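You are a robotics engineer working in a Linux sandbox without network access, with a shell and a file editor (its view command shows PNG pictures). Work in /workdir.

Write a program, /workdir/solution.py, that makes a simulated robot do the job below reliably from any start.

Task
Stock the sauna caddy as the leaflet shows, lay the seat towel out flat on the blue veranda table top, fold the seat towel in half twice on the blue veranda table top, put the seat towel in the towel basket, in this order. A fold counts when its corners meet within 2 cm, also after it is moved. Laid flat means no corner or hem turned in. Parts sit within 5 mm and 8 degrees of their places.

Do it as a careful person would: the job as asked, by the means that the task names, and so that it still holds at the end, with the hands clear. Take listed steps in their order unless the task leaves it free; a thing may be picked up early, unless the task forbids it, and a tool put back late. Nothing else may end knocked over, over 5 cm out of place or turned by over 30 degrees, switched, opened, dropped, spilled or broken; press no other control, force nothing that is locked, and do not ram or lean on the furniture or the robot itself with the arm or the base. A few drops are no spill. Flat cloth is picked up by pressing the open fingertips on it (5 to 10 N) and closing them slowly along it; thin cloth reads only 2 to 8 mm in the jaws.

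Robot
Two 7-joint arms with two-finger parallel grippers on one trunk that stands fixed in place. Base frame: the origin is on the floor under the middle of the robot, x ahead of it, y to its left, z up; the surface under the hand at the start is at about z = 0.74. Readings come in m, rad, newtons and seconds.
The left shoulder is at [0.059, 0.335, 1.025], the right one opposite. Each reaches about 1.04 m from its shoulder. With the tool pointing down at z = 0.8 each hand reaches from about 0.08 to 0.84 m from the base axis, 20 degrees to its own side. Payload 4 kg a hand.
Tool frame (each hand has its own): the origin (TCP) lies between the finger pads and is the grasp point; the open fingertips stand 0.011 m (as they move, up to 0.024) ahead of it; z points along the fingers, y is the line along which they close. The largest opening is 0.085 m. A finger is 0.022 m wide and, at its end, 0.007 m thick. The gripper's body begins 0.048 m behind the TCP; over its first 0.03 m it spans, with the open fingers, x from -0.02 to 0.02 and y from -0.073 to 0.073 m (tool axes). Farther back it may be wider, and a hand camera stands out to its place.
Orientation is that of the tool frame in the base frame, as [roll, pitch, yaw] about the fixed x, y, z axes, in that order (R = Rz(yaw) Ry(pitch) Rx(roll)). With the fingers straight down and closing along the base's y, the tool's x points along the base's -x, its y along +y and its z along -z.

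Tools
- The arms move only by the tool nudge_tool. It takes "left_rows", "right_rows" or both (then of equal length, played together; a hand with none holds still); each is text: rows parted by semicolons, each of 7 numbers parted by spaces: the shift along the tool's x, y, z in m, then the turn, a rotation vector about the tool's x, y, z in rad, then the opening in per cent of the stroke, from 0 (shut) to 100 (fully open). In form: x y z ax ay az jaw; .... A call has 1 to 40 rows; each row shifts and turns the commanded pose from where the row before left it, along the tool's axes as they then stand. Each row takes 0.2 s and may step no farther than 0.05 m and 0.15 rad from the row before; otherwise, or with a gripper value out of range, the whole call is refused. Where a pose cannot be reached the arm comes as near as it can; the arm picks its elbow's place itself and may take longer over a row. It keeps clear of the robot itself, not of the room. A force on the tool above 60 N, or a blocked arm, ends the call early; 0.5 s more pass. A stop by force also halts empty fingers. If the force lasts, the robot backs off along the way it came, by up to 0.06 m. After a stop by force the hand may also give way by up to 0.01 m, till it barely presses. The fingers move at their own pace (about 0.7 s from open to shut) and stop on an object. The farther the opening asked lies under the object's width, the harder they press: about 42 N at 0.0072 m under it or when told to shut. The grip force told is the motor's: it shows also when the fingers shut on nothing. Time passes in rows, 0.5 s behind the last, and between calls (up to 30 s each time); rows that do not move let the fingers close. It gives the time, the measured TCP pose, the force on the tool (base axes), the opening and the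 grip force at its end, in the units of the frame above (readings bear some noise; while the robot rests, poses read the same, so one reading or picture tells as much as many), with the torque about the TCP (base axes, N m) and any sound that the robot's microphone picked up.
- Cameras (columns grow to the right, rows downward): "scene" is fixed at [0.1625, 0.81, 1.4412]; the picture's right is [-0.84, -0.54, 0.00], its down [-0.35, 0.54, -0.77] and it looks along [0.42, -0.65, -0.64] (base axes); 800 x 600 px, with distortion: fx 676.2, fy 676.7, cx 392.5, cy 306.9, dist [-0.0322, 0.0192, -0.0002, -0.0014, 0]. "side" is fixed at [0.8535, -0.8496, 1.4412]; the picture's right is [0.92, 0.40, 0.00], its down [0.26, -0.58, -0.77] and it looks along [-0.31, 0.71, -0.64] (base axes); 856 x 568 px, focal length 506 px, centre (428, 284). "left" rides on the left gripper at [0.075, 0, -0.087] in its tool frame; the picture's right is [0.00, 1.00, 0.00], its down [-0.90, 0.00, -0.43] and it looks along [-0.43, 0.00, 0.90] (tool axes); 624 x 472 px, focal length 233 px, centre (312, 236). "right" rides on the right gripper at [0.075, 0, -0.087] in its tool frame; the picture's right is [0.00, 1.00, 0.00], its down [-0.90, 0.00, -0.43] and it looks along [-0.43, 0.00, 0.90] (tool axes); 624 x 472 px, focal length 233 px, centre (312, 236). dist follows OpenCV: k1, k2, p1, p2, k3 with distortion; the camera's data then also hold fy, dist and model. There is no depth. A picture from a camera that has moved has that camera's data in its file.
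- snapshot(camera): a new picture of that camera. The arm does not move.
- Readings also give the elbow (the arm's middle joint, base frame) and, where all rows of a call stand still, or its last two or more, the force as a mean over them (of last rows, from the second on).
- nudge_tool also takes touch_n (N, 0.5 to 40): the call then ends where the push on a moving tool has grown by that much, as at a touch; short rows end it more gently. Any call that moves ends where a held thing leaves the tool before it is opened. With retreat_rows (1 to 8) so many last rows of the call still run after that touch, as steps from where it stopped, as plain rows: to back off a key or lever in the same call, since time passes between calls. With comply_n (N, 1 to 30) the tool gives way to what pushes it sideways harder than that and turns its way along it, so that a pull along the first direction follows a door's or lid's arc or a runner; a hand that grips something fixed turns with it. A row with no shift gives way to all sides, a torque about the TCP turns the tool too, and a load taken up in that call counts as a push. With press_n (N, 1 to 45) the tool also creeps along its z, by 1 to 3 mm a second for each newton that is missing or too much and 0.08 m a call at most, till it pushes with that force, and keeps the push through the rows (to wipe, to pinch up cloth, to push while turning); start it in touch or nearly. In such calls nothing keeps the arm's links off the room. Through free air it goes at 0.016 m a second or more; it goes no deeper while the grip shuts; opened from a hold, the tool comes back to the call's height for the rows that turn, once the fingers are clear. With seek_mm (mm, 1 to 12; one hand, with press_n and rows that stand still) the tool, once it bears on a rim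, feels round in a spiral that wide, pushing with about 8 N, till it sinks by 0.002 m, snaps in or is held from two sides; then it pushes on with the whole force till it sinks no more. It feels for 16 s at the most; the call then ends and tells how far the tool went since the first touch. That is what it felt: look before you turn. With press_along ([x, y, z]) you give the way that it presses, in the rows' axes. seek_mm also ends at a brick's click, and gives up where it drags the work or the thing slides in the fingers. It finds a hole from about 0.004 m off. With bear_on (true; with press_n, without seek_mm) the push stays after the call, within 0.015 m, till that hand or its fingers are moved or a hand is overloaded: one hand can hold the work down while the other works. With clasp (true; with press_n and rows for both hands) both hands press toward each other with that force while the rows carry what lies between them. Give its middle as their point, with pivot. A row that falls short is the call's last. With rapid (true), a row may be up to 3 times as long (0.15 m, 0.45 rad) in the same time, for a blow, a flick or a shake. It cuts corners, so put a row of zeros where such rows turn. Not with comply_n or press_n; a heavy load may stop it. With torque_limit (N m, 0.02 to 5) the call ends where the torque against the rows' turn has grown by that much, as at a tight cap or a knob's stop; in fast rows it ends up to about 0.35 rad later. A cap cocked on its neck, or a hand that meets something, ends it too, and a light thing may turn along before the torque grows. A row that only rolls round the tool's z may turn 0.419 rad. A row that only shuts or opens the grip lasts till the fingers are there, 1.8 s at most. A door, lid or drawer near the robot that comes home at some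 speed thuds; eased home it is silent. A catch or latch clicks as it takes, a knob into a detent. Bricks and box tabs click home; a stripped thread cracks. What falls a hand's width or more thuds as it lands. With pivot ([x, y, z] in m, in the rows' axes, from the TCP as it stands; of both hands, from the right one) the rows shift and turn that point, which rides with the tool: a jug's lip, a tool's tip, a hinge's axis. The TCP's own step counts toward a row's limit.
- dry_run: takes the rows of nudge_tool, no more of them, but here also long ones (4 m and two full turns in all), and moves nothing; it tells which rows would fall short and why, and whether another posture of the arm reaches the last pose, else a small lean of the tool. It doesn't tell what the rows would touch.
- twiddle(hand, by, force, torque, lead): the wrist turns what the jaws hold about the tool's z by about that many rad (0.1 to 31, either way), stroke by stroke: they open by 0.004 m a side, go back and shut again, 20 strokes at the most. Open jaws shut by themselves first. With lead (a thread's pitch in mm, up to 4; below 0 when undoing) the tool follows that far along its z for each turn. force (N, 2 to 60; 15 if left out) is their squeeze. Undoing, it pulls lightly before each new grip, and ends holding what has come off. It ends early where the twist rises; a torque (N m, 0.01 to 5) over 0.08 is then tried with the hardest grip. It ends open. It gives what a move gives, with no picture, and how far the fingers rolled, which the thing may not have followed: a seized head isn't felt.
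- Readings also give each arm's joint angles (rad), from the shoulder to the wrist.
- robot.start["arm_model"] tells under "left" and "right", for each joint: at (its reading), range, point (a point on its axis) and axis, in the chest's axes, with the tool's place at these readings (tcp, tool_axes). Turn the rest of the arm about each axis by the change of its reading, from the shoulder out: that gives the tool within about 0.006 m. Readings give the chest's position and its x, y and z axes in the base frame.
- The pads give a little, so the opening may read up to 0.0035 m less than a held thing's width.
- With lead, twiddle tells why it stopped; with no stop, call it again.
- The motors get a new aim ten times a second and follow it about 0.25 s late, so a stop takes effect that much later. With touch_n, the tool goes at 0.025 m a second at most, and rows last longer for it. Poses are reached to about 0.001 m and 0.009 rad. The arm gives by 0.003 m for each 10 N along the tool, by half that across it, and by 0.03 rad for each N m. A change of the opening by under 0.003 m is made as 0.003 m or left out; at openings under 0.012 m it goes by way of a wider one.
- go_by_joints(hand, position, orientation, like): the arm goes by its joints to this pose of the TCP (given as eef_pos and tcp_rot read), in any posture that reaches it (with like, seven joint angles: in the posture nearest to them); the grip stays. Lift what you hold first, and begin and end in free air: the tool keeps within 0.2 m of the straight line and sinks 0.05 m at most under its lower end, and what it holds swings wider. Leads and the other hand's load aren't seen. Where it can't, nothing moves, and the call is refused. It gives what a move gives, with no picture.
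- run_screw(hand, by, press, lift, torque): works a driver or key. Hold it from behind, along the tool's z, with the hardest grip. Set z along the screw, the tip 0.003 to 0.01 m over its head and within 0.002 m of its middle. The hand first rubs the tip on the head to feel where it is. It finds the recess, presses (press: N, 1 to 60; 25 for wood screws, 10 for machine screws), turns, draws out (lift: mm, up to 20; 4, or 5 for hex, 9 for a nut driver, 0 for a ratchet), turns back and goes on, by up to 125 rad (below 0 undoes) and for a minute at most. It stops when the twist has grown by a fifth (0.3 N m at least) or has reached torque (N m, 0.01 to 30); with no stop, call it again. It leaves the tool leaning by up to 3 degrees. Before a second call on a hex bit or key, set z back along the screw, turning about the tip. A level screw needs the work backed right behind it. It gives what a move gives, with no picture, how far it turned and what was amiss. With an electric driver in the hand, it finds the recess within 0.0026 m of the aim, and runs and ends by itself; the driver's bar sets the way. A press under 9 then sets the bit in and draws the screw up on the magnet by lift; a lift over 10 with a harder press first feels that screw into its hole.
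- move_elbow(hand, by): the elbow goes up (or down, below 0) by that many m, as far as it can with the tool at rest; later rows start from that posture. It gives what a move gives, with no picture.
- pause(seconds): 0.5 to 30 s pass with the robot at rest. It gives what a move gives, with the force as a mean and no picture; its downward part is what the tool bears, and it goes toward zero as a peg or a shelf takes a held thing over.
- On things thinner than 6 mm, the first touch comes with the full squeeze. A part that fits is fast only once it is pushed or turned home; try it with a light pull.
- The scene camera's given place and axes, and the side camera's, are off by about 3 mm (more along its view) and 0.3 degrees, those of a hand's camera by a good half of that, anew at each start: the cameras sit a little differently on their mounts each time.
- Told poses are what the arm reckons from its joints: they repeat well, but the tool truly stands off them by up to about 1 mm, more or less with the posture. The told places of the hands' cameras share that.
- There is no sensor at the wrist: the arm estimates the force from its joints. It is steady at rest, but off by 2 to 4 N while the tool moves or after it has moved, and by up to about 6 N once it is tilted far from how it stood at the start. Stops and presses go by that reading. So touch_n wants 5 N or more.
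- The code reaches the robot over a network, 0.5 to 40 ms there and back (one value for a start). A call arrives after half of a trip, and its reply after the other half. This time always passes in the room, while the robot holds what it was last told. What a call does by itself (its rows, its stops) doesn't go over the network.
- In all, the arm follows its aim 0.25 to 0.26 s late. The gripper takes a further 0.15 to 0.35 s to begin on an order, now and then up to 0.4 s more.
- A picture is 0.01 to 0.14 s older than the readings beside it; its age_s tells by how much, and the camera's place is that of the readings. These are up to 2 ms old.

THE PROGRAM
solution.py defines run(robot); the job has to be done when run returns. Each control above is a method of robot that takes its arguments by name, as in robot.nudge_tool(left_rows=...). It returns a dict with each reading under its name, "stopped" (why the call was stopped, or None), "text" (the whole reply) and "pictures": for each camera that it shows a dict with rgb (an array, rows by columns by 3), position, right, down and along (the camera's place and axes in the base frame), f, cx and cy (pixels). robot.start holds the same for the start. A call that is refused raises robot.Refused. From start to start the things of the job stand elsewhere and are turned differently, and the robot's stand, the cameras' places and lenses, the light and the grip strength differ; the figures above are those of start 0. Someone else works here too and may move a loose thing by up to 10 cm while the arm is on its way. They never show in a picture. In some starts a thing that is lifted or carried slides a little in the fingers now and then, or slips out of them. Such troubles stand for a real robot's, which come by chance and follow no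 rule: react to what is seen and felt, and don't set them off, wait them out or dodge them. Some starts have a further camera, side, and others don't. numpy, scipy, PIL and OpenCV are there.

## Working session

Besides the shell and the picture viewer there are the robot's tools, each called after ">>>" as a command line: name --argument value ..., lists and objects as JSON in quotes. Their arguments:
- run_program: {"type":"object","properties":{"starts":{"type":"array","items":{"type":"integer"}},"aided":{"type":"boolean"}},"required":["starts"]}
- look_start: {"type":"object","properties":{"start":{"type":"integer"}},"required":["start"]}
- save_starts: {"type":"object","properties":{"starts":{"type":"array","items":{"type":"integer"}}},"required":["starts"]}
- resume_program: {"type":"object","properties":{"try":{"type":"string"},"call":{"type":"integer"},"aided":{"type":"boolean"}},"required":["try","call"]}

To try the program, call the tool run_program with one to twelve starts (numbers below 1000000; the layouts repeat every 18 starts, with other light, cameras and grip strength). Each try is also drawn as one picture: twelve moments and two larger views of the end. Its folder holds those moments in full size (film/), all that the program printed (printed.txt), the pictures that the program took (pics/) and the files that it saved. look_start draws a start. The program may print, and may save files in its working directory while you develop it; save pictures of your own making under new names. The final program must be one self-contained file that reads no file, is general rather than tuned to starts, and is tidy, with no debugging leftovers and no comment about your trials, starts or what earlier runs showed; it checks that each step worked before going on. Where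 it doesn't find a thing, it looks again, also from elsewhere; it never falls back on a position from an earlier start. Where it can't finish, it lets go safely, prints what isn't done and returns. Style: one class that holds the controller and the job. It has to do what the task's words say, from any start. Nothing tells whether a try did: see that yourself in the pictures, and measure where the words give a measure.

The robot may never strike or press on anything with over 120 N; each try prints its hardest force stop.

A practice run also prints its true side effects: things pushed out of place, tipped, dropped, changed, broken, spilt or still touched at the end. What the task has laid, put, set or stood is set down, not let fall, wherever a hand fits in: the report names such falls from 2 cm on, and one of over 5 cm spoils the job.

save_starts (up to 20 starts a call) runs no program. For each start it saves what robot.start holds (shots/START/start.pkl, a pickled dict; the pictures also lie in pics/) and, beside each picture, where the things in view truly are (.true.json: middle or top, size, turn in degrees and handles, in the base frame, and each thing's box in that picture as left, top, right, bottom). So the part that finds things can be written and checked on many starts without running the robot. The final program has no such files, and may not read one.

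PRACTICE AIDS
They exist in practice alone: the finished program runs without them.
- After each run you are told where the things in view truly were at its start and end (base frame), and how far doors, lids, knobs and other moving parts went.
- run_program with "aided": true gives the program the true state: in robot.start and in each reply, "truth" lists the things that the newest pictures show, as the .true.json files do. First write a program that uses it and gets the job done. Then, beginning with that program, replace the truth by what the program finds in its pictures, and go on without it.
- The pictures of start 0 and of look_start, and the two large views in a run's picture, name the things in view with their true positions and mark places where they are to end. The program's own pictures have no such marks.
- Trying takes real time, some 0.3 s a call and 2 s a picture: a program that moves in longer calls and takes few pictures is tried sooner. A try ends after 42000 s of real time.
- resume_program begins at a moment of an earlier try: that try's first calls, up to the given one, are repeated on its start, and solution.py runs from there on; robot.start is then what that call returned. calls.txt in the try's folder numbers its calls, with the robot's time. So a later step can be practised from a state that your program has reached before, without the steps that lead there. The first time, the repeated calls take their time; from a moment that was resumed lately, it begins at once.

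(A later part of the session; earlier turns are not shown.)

```bash
cd /workdir; wc -l dev/core.py; sed -n 1,420p dev/core.py
```

```text
1800 dev/core.py
"""Stock the sauna caddy, then spread the seat towel, fold it twice and put it in its basket."""
import re
from collections import namedtuple
from itertools import product

import cv2
import numpy as np
from scipy.optimize import least_squares
from scipy.spatial.distance import cdist
from scipy.spatial.transform import Rotation

STEPS = ("stock the caddy", "lay the towel flat", "fold it once", "fold it again", "put it in the basket")
TABLE = 0.74
STROKE = 0.085
UP = np.array([0.0, 0.0, 1.0])
SIDE = {"left": 1.0, "right": -1.0}
OTHER = {"left": "right", "right": "left"}
SHOULDER = {"left": np.array([0.06, 0.335, 1.025]), "right": np.array([0.06, -0.335, 1.025])}
UPPER_ARM, FOREARM = 0.421, 0.314
POSTURE = [-0.2, 0.35, -0.5, 1.45, 0.2, 1.4, 2.4]

# A hand's pose. At yaw 0 the fingers close along y and the camera is on the robot's side;
# pitch leans the fingers away from the camera, roll leans them to the left.
Pose = namedtuple("Pose", "x y z yaw pitch roll gap", defaults=(0.0, 0.0, STROKE))

# Where both hands hold the towel: their middle, the fingertips' height over the table, the direction from the right hand
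# to the left one, their distance, how far the fingers lean forward and toward each other, and how much higher the left is.
Hold = namedtuple("Hold", "x y lift angle span tilt splay cant", defaults=(0.0, 0.0, 0.0))

# A round part: its outline as (radius, height) from the foot up, the colour of each stretch of the
# outline and of the top, the height of the fingertips on it, and its hole in the caddy's axes.
Part = namedtuple("Part", "name outline colours tips hole")
CAN = ((0.024, 0), (0.0265, 0.004), (0.0265, 0.083), (0.024, 0.092))
BOTTLE = ((0.017, 0), (0.017, 0.033), (0.017, 0.055), (0.017, 0.063), (0.0105, 0.074), (0.0115, 0.077), (0.0115, 0.09))
POT = ((0.0205, 0), (0.0205, 0.04), (0.021, 0.041), (0.021, 0.052))
SOAP = ((0.022, 0), (0.023, 0.002), (0.023, 0.034), (0.0215, 0.036))
BRUSH = ((0.0225, 0), (0.0225, 0.015), (0.024, 0.017), (0.024, 0.03), (0.011, 0.037), (0.011, 0.052),
         (0.0155, 0.054), (0.0155, 0.062), (0.012, 0.066))
PARTS = (  # in the leaflet's order
    Part("first can", CAN, (None, "red", None, "metal"), 0.05, (-0.035, 0.12)),
    Part("second can", CAN, (None, "red", None, "metal"), 0.05, (0.035, 0.12)),
    Part("green bottle", BOTTLE, ("green", None, "green", "green", None, "black", "black"), 0.036, (0.035, 0.043)),
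    Part("brown bottle", BOTTLE, ("brown", None, "brown", "brown", None, "black", "black"), 0.036, (-0.035, 0.043)),
    Part("balm pot", POT, ("white", None, "blue", "blue"), 0.026, (0.035, -0.034)),
    Part("grey bottle", BOTTLE, ("grey", None, "grey", "grey", None, "black", "black"), 0.036, (-0.035, -0.034)),
    Part("soap", SOAP, (None, "yellow", None, "yellow"), 0.0215, (-0.035, -0.111)),
    Part("brush", BRUSH, (None,) + ("wood",) * 8, 0.0215, (0.035, -0.111)),
)
CADDY_SIZE = (0.144, 0.32)
CADDY_TOP = TABLE + 0.022
CADDY_FLOOR = TABLE + 0.008
HOLE_PLAY = 0.0015
TALLEST = TABLE + 0.1
CARRY = 0.13  # how high a part is lifted: clear of the others even if it slides down in the fingers
LEAFLET = (0.181, 0.42, 0.265)  # depth, width and height of the leaning sheet
BASKET = (0.275, 0.225, 0.04)
TABLE_DEPTH = 0.69
CROSSBAR = 0.19  # how far forward the bar reaches on which the arms stand
TOWEL = (0.43, 0.33)
HALF = (0.43, 0.165)
QUARTER = (0.215, 0.165)
STRIPE_PITCH = 0.0684
CELL = 0.0015  # the grain of the towel's maps
LEAN = 0.5  # how far the fingers lean forward as they let a pinch go, so that it unfolds outward
LAYER = 0.0024
LIP = 0.021  # how much of a hem stands between the fingers once it is turned up
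OVERHANG = 0.013  # how far an edge stands out over the table's to be scooped
STAGGER = 0.0025  # how much shorter each further layer may be
NEAREST = 0.225  # where the table's edge is so near that the hands can only scoop side by side straight ahead
BULGE = {1: 0.002, 2: 0.0065}  # how far the crease of so many layers stands out behind the sheet's middle
SQUEEZED = {1: 0.0007, 2: 0.0019, 4: 0.0033}  # the least that the jaws read on so many layers
# The ways of the fingertip that scoops an edge up and lets it go: how far inside, how high, the opening, and the lean inward.
SCOOP = np.array([(-12, 14, 60, 0), (-5, 2, 85, 320), (1, -18, 85, 320), *np.linspace((4, -18, 85, 320), (10, 2, 85, 320), 5),
                  (12, 6, 78, 320), (14, 9, 71, 320), *np.linspace((16, 12, 64, 320), (31, 20, 0, 320), 10), (31, 20, 0, 320)]) / 1000
UNSCOOP = np.array([(21, 8, 0, 320), (12, 8, 30, 320), (0, 8, 30, 200), (-12, 8, 30, 150), (-12, 14, 60, 0)]) / 1000
# The ways of a held edge, in lengths of the cloth that hangs from it. Up and down in a fold: how far past the crease, and how high.
# A descent: how far from where it hung, how high, and the fingers' lean.
UPSWING = ((-0.8, 0.33), (-0.61, 0.56), (-0.35, 0.73), (-0.05, 0.81), (0.25, 0.8), (0.5, 0.65), (0.72, 0.44))
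DOWNSWING = ((0.85, 0.28), (0.96, 0.11), (1.02, 0.02))
DESCENT = ((0, 1.3, 0), (0, 1.0, 0), (0.15, 0.92, 0), (0.45, 0.73, 0.1), (0.75, 0.44, 0.2), (0.95, 0.13, 0.35), (1.04, 0, 0.35))
LEAVE = ((0.0, 0.0), (0.012, 0.002), (0.025, 0.007), (0.028, 0.03))  # how far ahead and how high a hand goes as it lets an edge go
READY = Hold(0.45, 0.0, 0.25, np.pi / 2, 0.5)
PIN = 0.072  # how far inside a tip the cloth is pinned for ironing
SKIM = 0.004  # how far over the cloth the ironing finger passes
FLAT = 0.01  # how much a flat towel's outline may lack at a corner
PATIENCE = 1500  # seconds after which the towel is not opened anew
SQUARE = np.array([(-0.5, -0.5), (0.5, -0.5), (0.5, 0.5), (-0.5, 0.5)])

# Cloth as seen from above: its outline (counter-clockwise) and area, a map of its red stripes with the
# place of that map's first cell, and whether the picture's border cuts it.
Cloth = namedtuple("Cloth", "outline area origin red cut")

# A hem as a polyline with the cloth on its left, the length of cloth that hangs from it, and how whole it looks.
Hem = namedtuple("Hem", "line drop merit")

# A sheet that is being folded. For the left and the right side: where its near corner lay, where its far corner lies, and
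# the length from the fingers to the crease. Then the distance of the hands, and the number of layers.
Flap = namedtuple("Flap", "near far free span layers")

# The holds of a lay: where the cloth is taken, lifted, drawn down, and left.
Lay = namedtuple("Lay", "grip up down off")

# Colours as the middle and the spread of log(red / green), log(blue / green) and log(brightness).
COLOURS = {
    "table": ((-0.42, 0.26, -0.7), (0.14, 0.09, 0.6)), "black": ((0.06, -0.03, -1.45), (0.14, 0.12, 0.4)),
    "blue": ((-0.42, 0.41, -0.22), (0.15, 0.09, 0.25)), "brown": ((0.37, -0.28, -1.2), (0.14, 0.2, 0.4)),
    "green": ((-0.53, -0.42, -1.1), (0.16, 0.18, 0.45)), "grey": ((-0.02, 0.03, -0.8), (0.09, 0.08, 0.35)),
    "metal": ((0.32, -0.3, -0.55), (0.18, 0.24, 0.35)), "red": ((1.1, 0.27, -0.7), (0.35, 0.16, 0.4)),
    "white": ((0.02, -0.03, -0.45), (0.08, 0.08, 0.45)), "wood": ((0.33, -0.5, -0.3), (0.08, 0.11, 0.4)),
    "yellow": ((0.07, -0.52, -0.2), (0.09, 0.2, 0.3)),
}


def spin(angle):
    """The matrix that turns plane vectors by an angle."""
    c, s = np.cos(angle), np.sin(angle)
    return np.array([[c, -s], [s, c]])


def heading(angle):
    return np.stack([np.cos(angle), np.sin(angle)], -1)


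def bearing(vector):
    return np.arctan2(vector[1], vector[0])


def wrap(angle):
    return (angle + np.pi) % (2 * np.pi) - np.pi


def unit(vectors):
    return vectors / np.maximum(np.linalg.norm(vectors, axis=-1, keepdims=True), 1e-12)


def raised(points, z):
    """Plane points as space points at a height."""
    points = np.asarray(points, float)
    return np.concatenate([points, np.broadcast_to(z, points.shape[:-1])[..., None]], -1)


def tool_axes(pose):
    return Rotation.from_euler("ZYX", [pose.yaw, -pose.pitch, pose.roll]).as_matrix() * [-1, 1, -1]


def row_text(start, poses):
    """The rows that lead a tool from a start (place and axes) through some poses."""
    frames = [start] + [(np.array(pose[:3]), tool_axes(pose)) for pose in poses]
    steps = [np.r_[(place - last_place) @ last_axes, Rotation.from_matrix(last_axes.T @ axes).as_rotvec()]
             for (last_place, last_axes), (place, axes) in zip(frames, frames[1:])]
    return "; ".join(" ".join(f"{value:.5f}" for value in step) + f" {100 * np.clip(pose.gap / STROKE, 0, 1):.1f}"
                     for step, pose in zip(steps, poses))


def tip_reach(gap):
    """How far the fingertips stand ahead of the grasp point."""
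    return np.sqrt(0.057 ** 2 - (max(gap, 0.0) / 2 - 0.005) ** 2) - 0.0325


def hand_boxes(gap):
    """The hand as boxes (low corner, high corner) in the tool's axes; the first six are the fingers."""
    tip, half = tip_reach(gap), max(gap, 0.0) / 2
    finger = [((-0.011, half, tip - 0.042), (0.011, half + 0.015, tip)),
              ((-0.02, half + 0.004, tip - 0.062), (0.02, half + 0.034, tip - 0.04)),
              ((-0.02, 0.0, -0.1), (0.02, 0.058 + half / 3, -0.048))]
    mirrored = [((a[0], -b[1], a[2]), (b[0], -a[1], b[2])) for a, b in finger]
    body = [((-0.058, -0.025, -0.12), (0.0, 0.025, -0.079)), ((-0.04, -0.04, -0.2), (0.04, 0.04, -0.098)),
            ((0.066, -0.016, -0.115), (0.102, 0.016, -0.079)), ((0.0, -0.047, -0.175), (0.082, 0.047, -0.132))]
    return np.array(finger + mirrored + body)


def box_points(boxes, spacing):
    """Points that fill boxes, corners included."""
    clouds = []
    for low, high in boxes:
        ticks = [np.linspace(a, b, 2 + int((b - a) / spacing)) for a, b in zip(low, high)]
        clouds.append(np.stack(np.meshgrid(*ticks), -1).reshape(-1, 3))
    return np.vstack(clouds)


def radius(part):
    return max(r for r, _ in part.outline)


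def height(part):
    return part.outline[-1][1]


def project(view, points):
    """Pixels (column, row) of space points."""
    local = (points - view["origin"]) @ view["axes"].T
    return view["centre"] + view["f"] * local[..., :2] / np.maximum(local[..., 2:], 1e-3)


def sample(image, pixels):
    """An image's values at pixels; zero outside it."""
    flat = np.ascontiguousarray(pixels, np.float32).reshape(-1, 2)
    rows = -(-len(flat) // 1024)
    grid = np.resize(flat, (rows, 1024, 2))
    values = cv2.remap(image, grid, None, cv2.INTER_LINEAR, borderMode=cv2.BORDER_CONSTANT)
    return values.reshape(rows * 1024, -1)[:len(flat)].reshape(pixels.shape[:-1] + image.shape[2:])


def plane_grid(low, high, cell):
    """Plane points whose first index runs along x and whose second along y."""
    return np.stack(np.meshgrid(np.arange(low[0], high[0], cell), np.arange(low[1], high[1], cell), indexing="ij"), -1)


def remounted(view, mount):
    """The view with its camera shifted and turned on its mount."""
    told_origin, told_axes = view["told"]
    return dict(view, origin=told_origin + mount[:3] @ told_axes,
                axes=Rotation.from_rotvec(mount[3:]).as_matrix() @ told_axes)


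def image_normals(view, points, tangents):
    """Pixels of points on an edge, and the edge's normals in the picture."""
    pixels = project(view, points)
    along = unit(project(view, points + 1e-4 * tangents) - pixels)
    return pixels, along[:, ::-1] * [-1, 1]


def caddy_edges():
    """Points on the edges of the caddy's top, and tangents that have the wood on their left."""
    points, tangents = [], []
    corners = np.array([(-1, -1), (1, -1), (1, 1), (-1, 1)]) * CADDY_SIZE / 2
    for a, b in zip(corners, np.roll(corners, -1, 0)):
        shares = np.linspace(0.04, 0.96, int(np.linalg.norm(b - a) / 0.008))[:, None]
        points.append(a + shares * (b - a))
        tangents.append(unit(b - a) + 0 * shares)
    angles = np.linspace(0, 2 * np.pi, 24, endpoint=False)
    for part in PARTS:
        points.append(part.hole + (radius(part) + HOLE_PLAY) * heading(angles))
        tangents.append(heading(angles - np.pi / 2))
    return np.vstack(points), np.vstack(tangents)


def placed(frame, points):
    """Points given in the axes of a frame (x, y, yaw), in the base frame."""
    return frame[:2] + np.asarray(points) @ spin(frame[2]).T


def within(frame, points):
    """Points of the base frame in the axes of a frame."""
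    return (np.asarray(points) - frame[:2]) @ spin(frame[2])


def part_contour(part, foot, axis, eye):
    """The edges of a part that show from an eye point: points and tangents."""
    r, h = np.array(part.outline).T
    toward = eye - foot
    across = toward - axis * (toward @ axis)
    u = unit(across + 1e-9 * np.cross(axis, [0.3, 0.5, 0.8]))
    v = np.cross(axis, u)
    points, tangents = [], []
    angles = np.linspace(0, 2 * np.pi, 40, endpoint=False)[:, None]
    ring, round_ring = np.cos(angles) * u + np.sin(angles) * v, np.cos(angles) * v - np.sin(angles) * u
    slopes = np.arctan2(np.diff(r), np.diff(h))
    for i in range(len(r)):
        if i in (0, len(r) - 1) or slopes[i - 1] - slopes[i] > 0.2:
            points.append(foot + h[i] * axis + r[i] * ring)
            tangents.append(round_ring)
    for i in np.flatnonzero((np.abs(slopes) < 0.05) & (np.diff(h) > 0.005)):
        if np.linalg.norm(across) > r[i]:
            graze = np.arccos(r[i] / np.linalg.norm(across))
            levels = np.arange(h[i] + 0.002, h[i + 1], 0.004)[:, None]
            for angle in (graze, -graze):
                points.append(foot + levels * axis + r[i] * (np.cos(angle) * u + np.sin(angle) * v))
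                tangents.append(axis + 0 * levels)
    points, tangents = np.vstack(points), np.vstack(tangents)
    sight = points[:, None] - foot + np.linspace(0.001, 0.1, 50)[:, None] * unit(eye - points)[:, None]
    level = sight @ axis
    spread = np.linalg.norm(sight - level[..., None] * axis, axis=-1)
    shown = ~np.any(spread < np.interp(level, h, r, left=0, right=0) - 0.0004, axis=1)
    return points[shown], tangents[shown]


def likeness(view, colour):
    """How much each pixel looks like a colour rather than like the table or anything else (0 to 1)."""
    def density(name):
        middle, spread = np.float32(COLOURS[name])
        return np.exp(-0.5 * np.sum(((view["tint"] - middle) / spread) ** 2, axis=-1))

    if colour not in view:
        view[colour] = density(colour) / (density(colour) + density("table") + 0.05)
    return view[colour]


def part_skin(part):
    """Spots on a part: colour, radius, angle from the viewer's side, height, outward and upward normal."""
    spots = [(part.colours[-1], 0.65 * part.outline[-1][0], angle, height(part), 0.0, 1.0) for angle in range(6)]
    for (r0, h0), (r1, h1), colour in zip(part.outline, part.outline[1:], part.colours):
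        length = np.hypot(r1 - r0, h1 - h0)
        for share in ((0.5,) if length < 0.02 else (0.2, 0.5, 0.8)) if colour else ():
            spots += [(colour, r0 + share * (r1 - r0), angle, h0 + share * (h1 - h0), (h1 - h0) / length, (r0 - r1) / length)
                      for angle in (-0.8, 0.0, 0.8)]
    return spots


def colour_match(views, part, feet, axis=UP):
    """How well the pictures show a part's colours where it would be with each of some feet (0 to 1)."""
    total, weights = 0.0, 0.0
    for view in views:
        toward = unit(view["origin"] - feet)
        flank = unit(np.cross(axis, toward))
        face = np.cross(flank, axis)
        for colour, r, angle, h, outward, upward in part_skin(part):
            out = np.cos(angle) * face + np.sin(angle) * flank
            pixels = project(view, feet + r * out + h * axis)
            facing = np.maximum(np.sum((outward * out + upward * axis) * toward, axis=-1) - 0.15, 0)
            weight = facing * sample(view["free"], pixels) * (0.3 if colour in ("black", "metal") else 1.0)
            weight = weight * (sample(view["rgb"], pixels).min(-1) < 0.8)  # glare tells nothing
            total, weights = total + weight * sample(likeness(view, colour), pixels), weights + weight
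    return (total + 0.3) / (weights + 1.0)


def bareness(views, points):
    """The share of the pictures in which the table shows at or behind each of some points."""
    pixels = [project(view, points) for view in views]
    bare = sum(sample(view["free"] * (view["tint"][..., 1] - view["tint"][..., 0] > 0.3), at) for view, at in zip(views, pixels))
    return (bare + 0.03) / (sum(sample(view["free"], at) for view, at in zip(views, pixels)) + 0.1)


def ring_match(views, part, grid, cell):
    """How well the pictures show a part's top and widest rim as circles round each point of a grid."""
    total, weights = 0.0, 0.0
    for r, h in {part.outline[-1], max(part.outline)}:
        patch = plane_grid((-20 * cell,) * 2, (20.5 * cell,) * 2, cell)
        ring = np.exp(-0.5 * ((np.linalg.norm(patch, axis=-1) - r) / (0.6 * cell)) ** 2)
        ring, double = np.float32(ring / ring.sum()), np.float32(2 * np.arctan2(patch[..., 1], patch[..., 0]))
        for view in views:
            pixels = project(view, raised(grid, TABLE + h))
            gx, gy = np.gradient(sample(view["soft"], pixels), axis=(0, 1))
            free = sample(view["free"], pixels)
            scale = free / (np.sum(gx * gx + gy * gy, axis=-1) + 0.03 ** 2)
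            total = total + (cv2.filter2D(scale * np.sum(gx * gx - gy * gy, axis=-1), -1, ring * np.cos(double))
                             + cv2.filter2D(scale * np.sum(2 * gx * gy, axis=-1), -1, ring * np.sin(double)))
            weights = weights + cv2.filter2D(free, -1, ring)
    return total / (weights + 1.0)


def peaks(image, count, spacing):
    """Indices of an image's highest local maxima."""
    image = np.float32(image)
    found = np.argwhere(image == cv2.dilate(image, np.ones((2 * spacing + 1,) * 2, np.uint8)))
    return tuple(found[np.argsort(-image[tuple(found.T)])[:count]].T)


def edge_support(view, points, tangents, shifts):
    """How much of an outline, moved by each of the shifts, lies on the picture's edges, and how much is in view."""
    _, normals = image_normals(view, points, tangents)
    pixels = project(view, points + shifts[:, None])
    gx, gy = sample(view["gx"], pixels), sample(view["gy"], pixels)
    across = np.linalg.norm(gx * normals[:, :1] + gy * normals[:, 1:], axis=-1)
    along = np.linalg.norm(gx * normals[:, 1:] - gy * normals[:, :1], axis=-1)
    strength = np.maximum(across - along, 0)
    free = sample(view["free"], pixels)
    return np.mean(free * strength / (strength + 0.04), axis=1), free.mean(1)


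def locate_part(views, part, foot, span, axis=UP):
    """Lay a part's outline on the pictures' edges, up to a span from a foot. Returns foot and support."""
    for reach, cell in ((span, max(span / 12, 0.001)), (max(span / 10, 0.001), 0.00025)):
        shifts = raised(plane_grid((-reach, -reach), (reach + cell / 2,) * 2, cell).reshape(-1, 2), 0.0)
        on_edges, in_view = np.sum([edge_support(view, *part_contour(part, foot, axis, view["origin"]), shifts)
                                    for view in views], axis=0)
        support = on_edges / np.maximum(in_view, 0.4 * len(views))
        foot = foot + shifts[np.argmax(support)]
    return foot, support.max()


def locate_lying(views, part, middle, angle, span):
    """Lay a lying part's outline on the pictures' edges, either way round. Returns merit, middle and the bearing of its top."""
    fits = []
    for turn in angle + np.add.outer((0.0, np.pi), span * np.linspace(-24, 24, 7)).ravel():
        half = raised(heading(turn), 0.0) * height(part) / 2
        foot, support = locate_part(views, part, raised(middle, TABLE + radius(part)) - half, span, unit(half))
        fits.append((support ** 2 * colour_match(views, part, foot[None], unit(half))[0], (foot + half)[:2], turn))
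    return max(fits, key=lambda fit: fit[0])


def find_lying(views, part, places):
    """The best fit of a part that lies on its side near one of some places."""
    angles = np.arange(0, 2 * np.pi, np.pi / 10)
    match = np.array([colour_match(views, part, raised(places, TABLE + radius(part)) - axis * height(part) / 2, axis)
                      for axis in raised(heading(angles), 0.0)])
    return max((locate_lying(views, part, places[match[turn].argmax()], angles[turn], 0.008) for turn in np.argsort(-match.max(1))[:5]),
               key=lambda fit: fit[0])


def astride(part, place, level, yaw, pitch, roll=0.0):
    """The pose in which the fingertips reach just past a point of a part's axis, at a place and a level over the table."""
    pose = Pose(0, 0, 0, yaw, pitch, roll, 2 * radius(part) + 0.012)
    return Pose(*(raised(place, TABLE + level) - (tip_reach(2 * radius(part)) - 0.008) * tool_axes(pose)[:, 2]), *pose[3:])


def rim(corners, count):
    """Points along a flat outline's sides, away from its corners, and directions that lead inward."""
    points, inward = [], []
    for a, b, c in zip(corners, np.roll(corners, -1, 0), np.roll(corners, -2, 0)):
        shares = np.linspace(0.12, 0.88, count)[:, None]
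        points.append(a + shares * (b - a))
        inward.append(unit(c - b) + 0 * shares)
    return np.vstack(points), np.vstack(inward)


def fit_outline(views, shade, corners, low, high):
    """The frame (x, y, yaw) between two bounds in which a light rectangle stands out best, and how well."""
    points, inward = rim(np.array(corners), 6)
    images = [shade(view["soft"]) for view in views]
    for cell in (0.012, 0.004, 0.0015):
        shifts = raised(plane_grid(low, high, cell).reshape(-1, 1, 2), 0.0)
        best = (-1.0, None)
        for yaw in np.arange(low[2], high[2], 5 * cell):
            turn = Rotation.from_rotvec(yaw * UP).as_matrix()
            total, weights = 0.0, 0.0
            for view, image in zip(views, images):
                inner, outer = (project(view, shifts + (points + way * (cell + 0.001) * inward) @ turn.T) for way in (1, -1))
                free = sample(view["free"], inner) * sample(view["free"], outer)
                total = total + np.sum(free * np.tanh(10 * (sample(image, inner) - sample(image, outer))), axis=1)
```

```bash
cd /workdir; sed -n 420,860p dev/core.py
```

```text
                total = total + np.sum(free * np.tanh(10 * (sample(image, inner) - sample(image, outer))), axis=1)
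                weights = weights + free.sum(1)
            merit = total / (weights + 3.0 * len(views))
            if merit.max() > best[0]:
                best = merit.max(), np.r_[shifts[np.argmax(merit), 0, :2], yaw]
        low, high = (best[1] + way * cell * np.array([1.2, 1.2, 6]) for way in (-1, 1))
    return best[1], best[0]


def find_leaflet(views):
    depth, width, top = LEAFLET
    corners = [(0, -width / 2, TABLE), (depth, -width / 2, TABLE + top), (depth, width / 2, TABLE + top), (0, width / 2, TABLE)]
    return fit_outline(views, lambda soft: soft.min(-1), corners, (0.5, -0.1, -0.4), (0.95, 0.7, 0.4))


def find_basket(views, low=(0.3, -0.65, -0.8), high=(0.8, -0.1, 0.8)):
    corners = np.array([(-0.5, -0.5, 1), (0.5, -0.5, 1), (0.5, 0.5, 1), (-0.5, 0.5, 1)]) * BASKET + TABLE * UP
    return fit_outline(views, lambda soft: soft[..., 0] - 0.5 * soft[..., 2], corners, low, high)


def warmth(view, grid, z=TABLE + 0.003):
    """For the points of a level grid: log(red / blue), log(red / green), red, and whether they are in view."""
    pixels = project(view, raised(grid, z))
    red, green, blue = np.moveaxis(np.log(sample(view["rgb"], pixels) + 0.02), -1, 0)
    return cv2.GaussianBlur(red - blue, (0, 0), 0.8), red - green, np.exp(red), sample(view["free"], pixels) > 0.5


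def table_front(view):
    """The x of the table's front edge, or None if too little of it shows."""
    grid = plane_grid((0.1, -0.4), (0.7, 0.4), 0.003)
    warm, _, _, shown = warmth(view, grid)
    blue = cv2.morphologyEx(np.uint8(shown & (warm < np.percentile(warm[shown], 8) + 0.3)), cv2.MORPH_OPEN, np.ones((9, 9)))
    first = blue.argmax(0)
    edge = grid[first[(first > 3) & shown[first - 3, np.arange(len(first))]], 0, 0]
    return np.percentile(edge, 30) if len(edge) > 40 else None


def sight_edge(view, end, outward, along, z):
    """The end of a cloth's edge, which runs up to it along a way, moved outward or inward to where that edge shows."""
    across = np.arange(-0.035, 0.0351, 0.001)
    warm = warmth(view, end + across[:, None] * outward - np.arange(0.012, 0.04, 0.002)[:, None, None] * along, z)[0]
    table = np.median(warm[:, -4:])
    cloth = np.cumsum((warm > table + 0.5 * max(np.percentile(warm[:, :8], 30) - table, 0.4))[:, ::-1], axis=1) > 0
    return end + (across[0] + 0.001 * np.median(cloth.sum(1) - 0.5)) * outward


def sight_corner(view, corner, aside, z):
    """Where a cloth's far edge meets the edge that faces a way aside, near an expected corner."""
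    ways = np.array([heading(0.0), aside])
    for outward, along in (ways, ways[::-1], ways):
        corner = sight_edge(view, corner, outward, along, z)
    return corner


def map_cloth(view, grid, clear):
    """The largest red-striped thing that lies on the clear part of the blue table, or None."""
    warm, redness, light, shown = warmth(view, grid)
    clear = clear & shown
    table = np.percentile(warm[clear], 20) if clear.any() else 0.0
    other = clear & (warm > table + 0.35)
    if other.sum() < 3000:
        return None
    lit = light > 0.38 * np.percentile(light[other], 95)  # the table is warm too where it lies in deep shadow
    mask = np.uint8(clear & lit & (warm > 0.4 * table + 0.6 * np.median(warm[other & lit])))
    mask = cv2.morphologyEx(cv2.morphologyEx(mask, cv2.MORPH_CLOSE, np.ones((3, 3))), cv2.MORPH_OPEN, np.ones((2, 2)))
    stripes = redness > np.median(redness[other & lit]) + 0.35
    contours = cv2.findContours(mask, cv2.RETR_EXTERNAL, cv2.CHAIN_APPROX_NONE)[0]
    for contour in sorted(contours, key=cv2.contourArea, reverse=True)[:3]:
        mask = cv2.drawContours(np.zeros_like(mask), [contour], 0, 1, cv2.FILLED)
        if np.sum(mask & stripes) > 100:
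            return Cloth(grid[0, 0] + contour[:, 0, ::-1] * CELL, mask.sum() * CELL ** 2, grid[0, 0],
                         np.float32(mask & stripes), np.any(cv2.dilate(mask, np.ones((7, 7))) & ~shown))
    return None


def spaced(outline, step):
    """A closed outline's points at equal steps."""
    closed = np.vstack([outline, outline[:1]])
    way = np.r_[0, np.cumsum(np.linalg.norm(np.diff(closed, axis=0), axis=1))]
    ticks = np.arange(0, way[-1], step)
    return np.stack([np.interp(ticks, way, column) for column in closed.T], -1)


def vertices(outline, play):
    """The corners of the polygon that follows an outline within some play."""
    return cv2.approxPolyDP(np.float32(outline), play, True)[:, 0].astype(float)


def leftward(vector):
    return unit(vector)[..., ::-1] * [-1, 1]


def red_along(cloth, line, depths):
    """For points along a polyline with the cloth on its left: whether red lies at any of some depths inside."""
    length = np.linalg.norm(np.diff(line, axis=0), axis=1).sum()
    probes = spaced(line, 0.002)[:int(length / 0.002) + 1, None] + np.array(depths)[:, None] * leftward(line[-1] - line[0])
    return sample(cloth.red, ((probes - cloth.origin) / CELL)[..., ::-1]).max(1) > 0.5


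def leg(cloth, point, reach):
    """The way from a point of the outline to the one that lies a reach farther along it (or back, below 0)."""
    onward = np.roll(cloth.outline, -np.linalg.norm(cloth.outline - point, axis=1).argmin(), 0)[::int(np.sign(reach))]
    return onward[np.argmax(np.linalg.norm(onward - point, axis=1) > abs(reach))] - point


def bluntness(cloth, point, reaches):
    """How far the outline is from a square corner with straight legs at a point (rad)."""
    ahead, behind = (np.array([bearing(leg(cloth, point, way * reach)) for reach in reaches]) for way in (1, -1))
    return np.abs(wrap(behind[:, None] - ahead - np.pi / 2)).max()


def find_hems(cloth):
    """Stretches of the outline that look like hems; the stripes run along the short hems and across the long ones."""
    corners = vertices(cloth.outline, 0.003)
    blunt = np.array([min(bluntness(cloth, corner, (0.025, 0.06)), 1.0) for corner in corners])
    hems = []
    for first in range(len(corners)):
        for count in range(2, min(len(corners), 10) + 1):
            chosen = (first + np.arange(count)) % len(corners)
            line = corners[chosen]
            chord = np.linalg.norm(line[-1] - line[0])
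            if not 0.235 < chord < TOWEL[0] + 0.025 or np.any(unit(np.diff(line, axis=0)) @ unit(line[-1] - line[0]) < 0.7):
                continue
            flaws = 0.15 * blunt[chosen[[0, -1]]].sum() + 2 * np.abs((line - line[0]) @ leftward(line[-1] - line[0])).max()
            lined = red_along(cloth, line, np.arange(0.001, 0.022, 0.002)).mean()
            crossings = 0.002 * np.diff(np.flatnonzero(np.diff(np.int8(red_along(cloth, line, (0.012, 0.014)))) > 0))
            if lined > 0.8 and chord < TOWEL[1] + 0.025:
                hems.append(Hem(line, TOWEL[0], chord / TOWEL[1] - flaws - (1 - lined)))
            elif chord > 0.8 * TOWEL[0] and np.sum(np.abs(crossings - STRIPE_PITCH) < 0.007) >= 4:
                hems.append(Hem(line, TOWEL[1], chord / TOWEL[0] - flaws))
    return hems


def find_corners(cloth):
    """Places where the outline shows one of the towel's own corners, and the way from each into the cloth."""
    found = []
    for point in vertices(cloth.outline, 0.003):
        ahead, behind = leg(cloth, point, 0.035), leg(cloth, point, -0.035)
        lined = [red_along(cloth, point + np.array(line), np.arange(0.001, 0.022, 0.002)).mean()
                 for line in ((0.15 * ahead, ahead), (behind, 0.15 * behind))]
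        if bluntness(cloth, point, (0.018, 0.035)) < 0.45 and max(lined) > 0.85 and min(lined) < 0.7:
            found.append((point, unit(unit(ahead) + unit(behind))))
    return found


def find_tip(cloth, direction):
    """The outline's farthest point in a direction, and the way from there into the cloth."""
    tip = cloth.outline[np.argmax(cloth.outline @ direction)]
    ahead, behind = bearing(leg(cloth, tip, 0.035)), bearing(leg(cloth, tip, -0.035))
    return tip, heading(ahead + (behind - ahead) % (2 * np.pi) / 2)


def fit_sheet(cloth):
    """The four corners of straight sides laid along the outline, and how far the outline strays from them."""
    points = spaced(cloth.outline, 0.003)
    corners = cv2.boxPoints(cv2.minAreaRect(np.float32(points))).astype(float)
    for _ in range(3):
        normals = leftward(np.roll(corners, -1, 0) - corners)
        nearest = np.abs(np.sum((points[:, None] - corners) * normals, axis=-1)).argmin(1)
        if np.bincount(nearest, minlength=4).min() < 5:
            break
        lines = np.array([cv2.fitLine(np.float32(1000 * points[nearest == side]), cv2.DIST_L1, 0, 0.01, 0.01)[:, 0]
                          for side in range(4)])
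        normals = leftward(lines[:, :2])
        levels = np.sum(normals * lines[:, 2:], axis=1) / 1000
        corners = np.array([np.linalg.lstsq(normals[[side - 1, side]], levels[[side - 1, side]], rcond=None)[0]
                            for side in range(4)])
    strays = np.linalg.norm(spaced(corners, 0.002)[:, None] - points, axis=-1)
    return corners, max(strays.min(0).max(), strays.min(1).max())


def edges(corners, way):
    """A sheet's rear and front edge along a way, each from its right end to its left one."""
    pairs = np.split(corners[np.argsort(corners @ way)], 2)
    return np.array([pair[np.argsort(pair @ leftward(way))] for pair in pairs])


def inset(edge, distance):
    """The point of an edge at a distance from its start, or from its end if the distance is below 0."""
    return edge[int(distance < 0)] + distance * unit(edge[1] - edge[0])


def squared(corners, side, size):
    """A folded sheet's corners as its open side (0 right, 1 left) tells them; the creases stand too high to be measured."""
    near, far = edges(corners, heading(0.0))[:, side]
    return placed(np.r_[(near + far) / 2, bearing(far - near)], (SQUARE + (0.0, 0.5 - side)) * size)


def hold_between(left, right):
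    """The hold whose fingertips are at two points, given as x, y and height over the table."""
    return Hold(*(left + right) / 2, np.pi / 2 + wrap(bearing(left - right) - np.pi / 2), np.linalg.norm(left - right))


def forward(hold):
    return heading(hold.angle - np.pi / 2)


def wrist(pose):
    return pose[:3] - 0.31 * tool_axes(pose)[:, 2]


def forearm(hand, pose):
    """Points along a forearm whose elbow is up."""
    arm = wrist(pose) - SHOULDER[hand]
    span = np.linalg.norm(arm)
    along = min((span ** 2 + UPPER_ARM ** 2 - FOREARM ** 2) / (2 * span), UPPER_ARM)
    elbow = along * unit(arm) + np.sqrt(UPPER_ARM ** 2 - along ** 2) * unit(np.cross(arm, np.cross(UP, arm)))
    return SHOULDER[hand] + np.linspace(elbow, arm, 20)


def shifted(hold, step, rise=0.0):
    return hold._replace(x=hold.x + step[0], y=hold.y + step[1], lift=hold.lift + rise)


class SaunaJob:
    """The controller of both arms and the job that they do."""

    def __init__(self, robot):
        self.robot = robot
        self.state = robot.start
        self.mount = {hand: np.zeros(6) for hand in SIDE}
        self.goal = {hand: Pose(0, 0, 0, 0.0) for hand in SIDE}
        for hand in SIDE:
            self.resync(hand)
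        self.caddy = None
        self.leaflet = None
        self.basket = None
        self.front = None
        self.site = None
        self.hold = None
        self.lip = LIP
        self.twist = {}
        self.last_lay = None
        self.stalled = 0
        self.balked = []
        self.loose = {}
        self.stocked = []
        self.done = 0

    # ---- arms ----

    def tool(self, hand):
        """The measured place and axes of a tool."""
        return (np.array(self.state[hand + "_eef_pos"]),
                Rotation.from_euler("xyz", self.state[hand + "_tcp_rot"]).as_matrix())

    def width(self, hand):
        return self.state[hand + "_gripper_width"]

    def resync(self, hand):
        """Take the measured pose as the hand's goal."""
        place, axes = self.tool(hand)
        yaw, pitch, roll = Rotation.from_matrix(axes * [-1, 1, -1]).as_euler("ZYX")
        old = self.goal[hand]
        self.goal[hand] = Pose(*place, old.yaw + wrap(yaw - old.yaw), -pitch, roll, old.gap)

    def move(self, paths, pace=0.045, rest=0, stroking=False, **options):
        """Lead each hand of `paths` through its list of poses. Returns whether they arrived.

        Hands that are stroking go on when the robot stops them because cloth has slid off their fingers."""
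        at = {hand: self.tool(hand) for hand in paths}
        rows = [{hand: Pose(*at[hand][0], *self.goal[hand][3:]) for hand in paths}]
        for leg in zip(*paths.values()):
            begin, change = rows[-1], {hand: np.subtract(end, rows[-1][hand]) for hand, end in zip(paths, leg)}
            count = int(np.ceil(max(max(np.linalg.norm(way[:3]) / pace, np.linalg.norm(way[3:6]) / 0.12, 1) for way in change.values())))
            rows += [{hand: Pose(*(begin[hand] + share * change[hand]))._replace(gap=end.gap) for hand, end in zip(paths, leg)}
                     for share in np.arange(1, count + 1) / count]
        self.goal.update(rows[-1])
        rows = rows[1:] + rows[-1:] * rest
        while rows:
            texts = {hand + "_rows": row_text(at[hand], [row[hand] for row in rows[:40]]) for hand in paths}
            self.state = self.robot.nudge_tool(**texts, **options)
            slid = stroking and re.search(r"row (\d+).*left the tool", self.state["stopped"] or "")
            if slid:
                at, rows = {hand: self.tool(hand) for hand in paths}, rows[max(int(slid[1]) - 1, 1):]
            elif self.state["stopped"] or any(np.linalg.norm(self.tool(hand)[0] - pose[:3]) > 0.015 for hand, pose in rows[:40][-1].items()):
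                break
            else:
                at, rows = {hand: (pose[:3], tool_axes(pose)) for hand, pose in rows[:40][-1].items()}, rows[40:]
        arrived = not (rows and self.state["stopped"])
        for hand in paths:
            (place, axes), goal = self.tool(hand), self.goal[hand]
            miss = np.linalg.norm(place - goal[:3])
            if self.state["stopped"] or miss > 0.01 or Rotation.from_matrix(axes.T @ tool_axes(goal)).magnitude() > 0.025:
                self.resync(hand)
            arrived = arrived and miss < 0.015
        return arrived

    def go(self, hand, *poses, **options):
        return self.move({hand: poses}, **options)

    def rise(self, hand, z):
        if self.goal[hand].z < z:
            self.go(hand, self.goal[hand]._replace(z=z))

    def set_gap(self, hand, gap, rest=1):
        """Move only the fingers."""
        self.goal[hand] = self.goal[hand]._replace(gap=gap)
        row = f"0 0 0 0 0 0 {100 * np.clip(gap / STROKE, 0, 1):.1f}"
        self.state = self.robot.nudge_tool(**{hand + "_rows": "; ".join([row] * (1 + rest))})

    def wrist_yaw(self, hand, place, yaw):
        """The turn equal to yaw that the wrist can reach at a place, and how far it is from the wrist's ends."""
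        azimuth = bearing(np.subtract(place[:2], SHOULDER[hand][:2]))
        wound = (SIDE[hand] * (yaw - azimuth) + 0.3) % (2 * np.pi) - 0.3
        return azimuth + SIDE[hand] * wound, min(wound - 0.12, 5.45 - wound)

    def spare_reach(self, hand, pose):
        """How far a pose lies inside what the arm's length and the wrist's bend allow."""
        arm = wrist(pose) - SHOULDER[hand]
        span = np.linalg.norm(arm)
        slant = np.arccos(np.clip((span ** 2 + FOREARM ** 2 - UPPER_ARM ** 2) / (2 * span * FOREARM), -1, 1))
        return min(0.728 - span, span - 0.245, 0.2 * (1.95 + slant - np.arccos(arm @ tool_axes(pose)[:, 2] / span)))

    def park_pose(self, hand):
        return Pose(0.4, 0.3 * SIDE[hand], 1.12, 0.2 * SIDE[hand], gap=self.goal[hand].gap)

    def home(self, hand):
        """Go to the parking place in the usual posture."""
        pose = self.park_pose(hand)
        self.rise(hand, 1.05)
        try:
            self.state = self.robot.go_by_joints(hand=hand, position=list(pose[:3]), like=POSTURE,
                                                 orientation=Rotation.from_matrix(tool_axes(pose)).as_euler("xyz").tolist())
        except self.robot.Refused:
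            self.go(hand, pose)
        else:
            self.goal[hand] = pose
            self.resync(hand)

    # ---- pictures ----

    def look(self, hand):
        """A picture from a hand's camera, with its gradients and a mask of what the fingers leave free."""
        picture = self.robot.snapshot(camera=hand)["pictures"][hand]
        return self.make_view(hand, picture, self.tool(hand), self.width(hand))

    def make_view(self, hand, picture, tool, gap):
        rgb = np.asarray(picture["rgb"], np.float32) / 255
        told = np.array(picture["position"]), np.array([picture[key] for key in ("right", "down", "along")])
        view = remounted(dict(hand=hand, rgb=rgb, told=told, f=picture["f"], tool=tool,
                              centre=np.array([picture["cx"], picture["cy"]]) - 0.5), self.mount[hand])
        soft = view["soft"] = cv2.GaussianBlur(np.sqrt(rgb), (0, 0), 0.7)
        view["gx"], view["gy"] = (cv2.Sobel(soft, cv2.CV_32F, *order) / 8 for order in ((1, 0), (0, 1)))
        logs = np.log(soft ** 2 + 0.02)
        view["tint"] = np.dstack([logs[..., 0] - logs[..., 1], logs[..., 2] - logs[..., 1], logs.max(-1)])
        free = np.ones(rgb.shape[:2], np.float32)
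        for box in hand_boxes(gap)[:6]:
            corners = project(view, tool[0] + box_points([box], 1.0) @ tool[1].T)
            cv2.fillConvexPoly(free, cv2.convexHull(corners.astype(np.int32)), 0)
        view["free"] = cv2.erode(free, np.ones((9, 9), np.uint8), borderType=cv2.BORDER_CONSTANT, borderValue=0)
        return view

    # ---- the caddy ----

    def spot_caddy(self, view):
        """The caddy's frame by a match of its light top and dark holes, and how good the match is."""
        cell = 0.004
        grid = plane_grid(view["origin"][:2] - 0.6, view["origin"][:2] + 0.6, cell)
        pixels = project(view, raised(grid, CADDY_TOP))
        red = np.sqrt(cv2.GaussianBlur(view["rgb"][..., 0], (0, 0), 1.0))
        free = sample(view["free"], pixels)
        image = free * sample(red, pixels) + (1 - free) * 0.6
        patch = plane_grid((-0.184, -0.184), (0.186, 0.186), cell)
        best = (-1.0, None)
        for yaw in np.arange(0, 2 * np.pi, np.pi / 36):
            local = patch @ spin(yaw)
            outside = (np.abs(local) - np.array(CADDY_SIZE) / 2).max(-1)
            wood = outside < 0
            for part in PARTS:
                wood &= np.linalg.norm(local - part.hole, axis=-1) > radius(part) + HOLE_PLAY
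            counted = (outside < 0.012).astype(np.float32)
            stencil = counted * (wood - wood.sum() / counted.sum()).astype(np.float32)
            total, squares = (cv2.filter2D(values, -1, counted) for values in (image, image ** 2))
            spread = np.sqrt(np.maximum(squares - total ** 2 / counted.sum(), 0) + 0.002 * counted.sum())
            match = cv2.filter2D(image, -1, stencil) / (spread * np.linalg.norm(stencil))
            peak = np.unravel_index(np.argmax(match), match.shape)
            if match[peak] > best[0]:
                best = match[peak], np.r_[grid[peak], yaw]
        return best[1], best[0]

    def caddy_hits(self, view, frame, reach):
        """Where the caddy's edges show near their expected pixels: indices, pixels and normals."""
        points, tangents = caddy_edges()
        pixels, normals = image_normals(view, raised(placed(frame, points), CADDY_TOP), raised(tangents @ spin(frame[2]).T, 0))
        offsets = np.arange(-reach - 1, reach + 1.01, 0.5)
        lines = pixels[:, None] + offsets[:, None] * normals[:, None]
        profile = sample(cv2.GaussianBlur(view["rgb"][..., 0], (0, 0), 0.6), lines)
        fall = profile[:, :-2] - profile[:, 2:]
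        peak = 1 + np.argmax(fall[:, 1:-1], axis=1)
        before, at, after = (fall[np.arange(len(fall)), peak + k] for k in (-1, 0, 1))
        offset = offsets[peak + 1] + 0.25 * np.clip((after - before) / np.maximum(2 * at - before - after, 1e-6), -1, 1)
        clear = sample(view["free"], lines).min(1) > 0.5
        found = np.flatnonzero(clear & (at > 0.02) & (at >= before) & (at >= after))
        return found, (pixels + offset[:, None] * normals)[found], normals[found], clear.sum()

    def fit_caddy(self, views, frame, reaches=(5, 2.5, 1.5), calibrate=False):
        """Fit the caddy's frame to its edges, and the camera's mount too if asked. Returns frame and support."""
        hand, points = views[0]["hand"], caddy_edges()[0]
        values = np.r_[frame, 0.0, self.mount[hand]]
        free = 10 if calibrate else 4
        doubt = np.r_[0.02, 0.02, 0.2, 0.3, 0.002, 0.002, 0.004, [0.004] * 3]
        expected = np.r_[frame, np.zeros(7)]

        def misses(trial, hits, softness):
            trial = np.r_[trial, values[free:]]
            rims = raised(placed(trial, points), CADDY_TOP)
            gaps = np.concatenate([((project(remounted(view, trial[4:]), rims[found]) - pixels) * normals).sum(1) + trial[3]
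                                   for view, (found, pixels, normals, _) in zip(views, hits)])
            return np.r_[gaps / (1 + (gaps / softness) ** 2) ** 0.35, 0.6 * ((trial - expected) / doubt)[:free]]

        for reach in reaches:
            hits = [self.caddy_hits(remounted(view, values[4:]), values, reach) for view in views]
            fit = least_squares(misses, values[:free], args=(hits, reach / 4), x_scale=doubt[:free], max_nfev=15)
            values[:free] = fit.x
        support = np.sum(np.abs(misses(fit.x, hits, np.inf)[:-free]) < 0.7) / max(sum(hit[3] for hit in hits), 60)
        if calibrate and support > 0.5 and np.all(np.abs(values[4:]) < 4 * doubt[4:]):
            self.mount[hand] = values[4:]
        return values[:3], support

    def find_caddy(self, view):
        """The caddy's frame in a picture, tried both ways round, and its support."""
        frame = self.spot_caddy(view)[0]
        flipped = np.r_[placed(frame, (0, 0.009)), frame[2] + np.pi]
        guesses = [frame, flipped] + ([] if self.caddy is None else [self.caddy])
        return max((self.fit_caddy([view], guess) for guess in guesses), key=lambda fit: fit[1])

    def calibrate(self, views):
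        """See the caddy from three more sides, to learn its place and how the left camera truly sits."""
        views = list(views)
        base = self.wrist_yaw("left", self.caddy, bearing(self.caddy[:2] - SHOULDER["left"][:2]) + 0.25)[0]
        for turn, z in ((0.0, 0.97), (1.5, 0.92), (3.0, 0.95)):
            self.go("left", Pose(*self.caddy[:2], z, base + turn), rest=2)
            views.append(self.look("left"))
        frame, support = self.fit_caddy(views, self.caddy, (8, 4, 2, 1.5), calibrate=True)
        self.note("calibrated", frame, support, self.mount["left"] * 1000)
        if self.mount["left"].any():
            self.caddy = frame

    # ---- picking and placing ----
```

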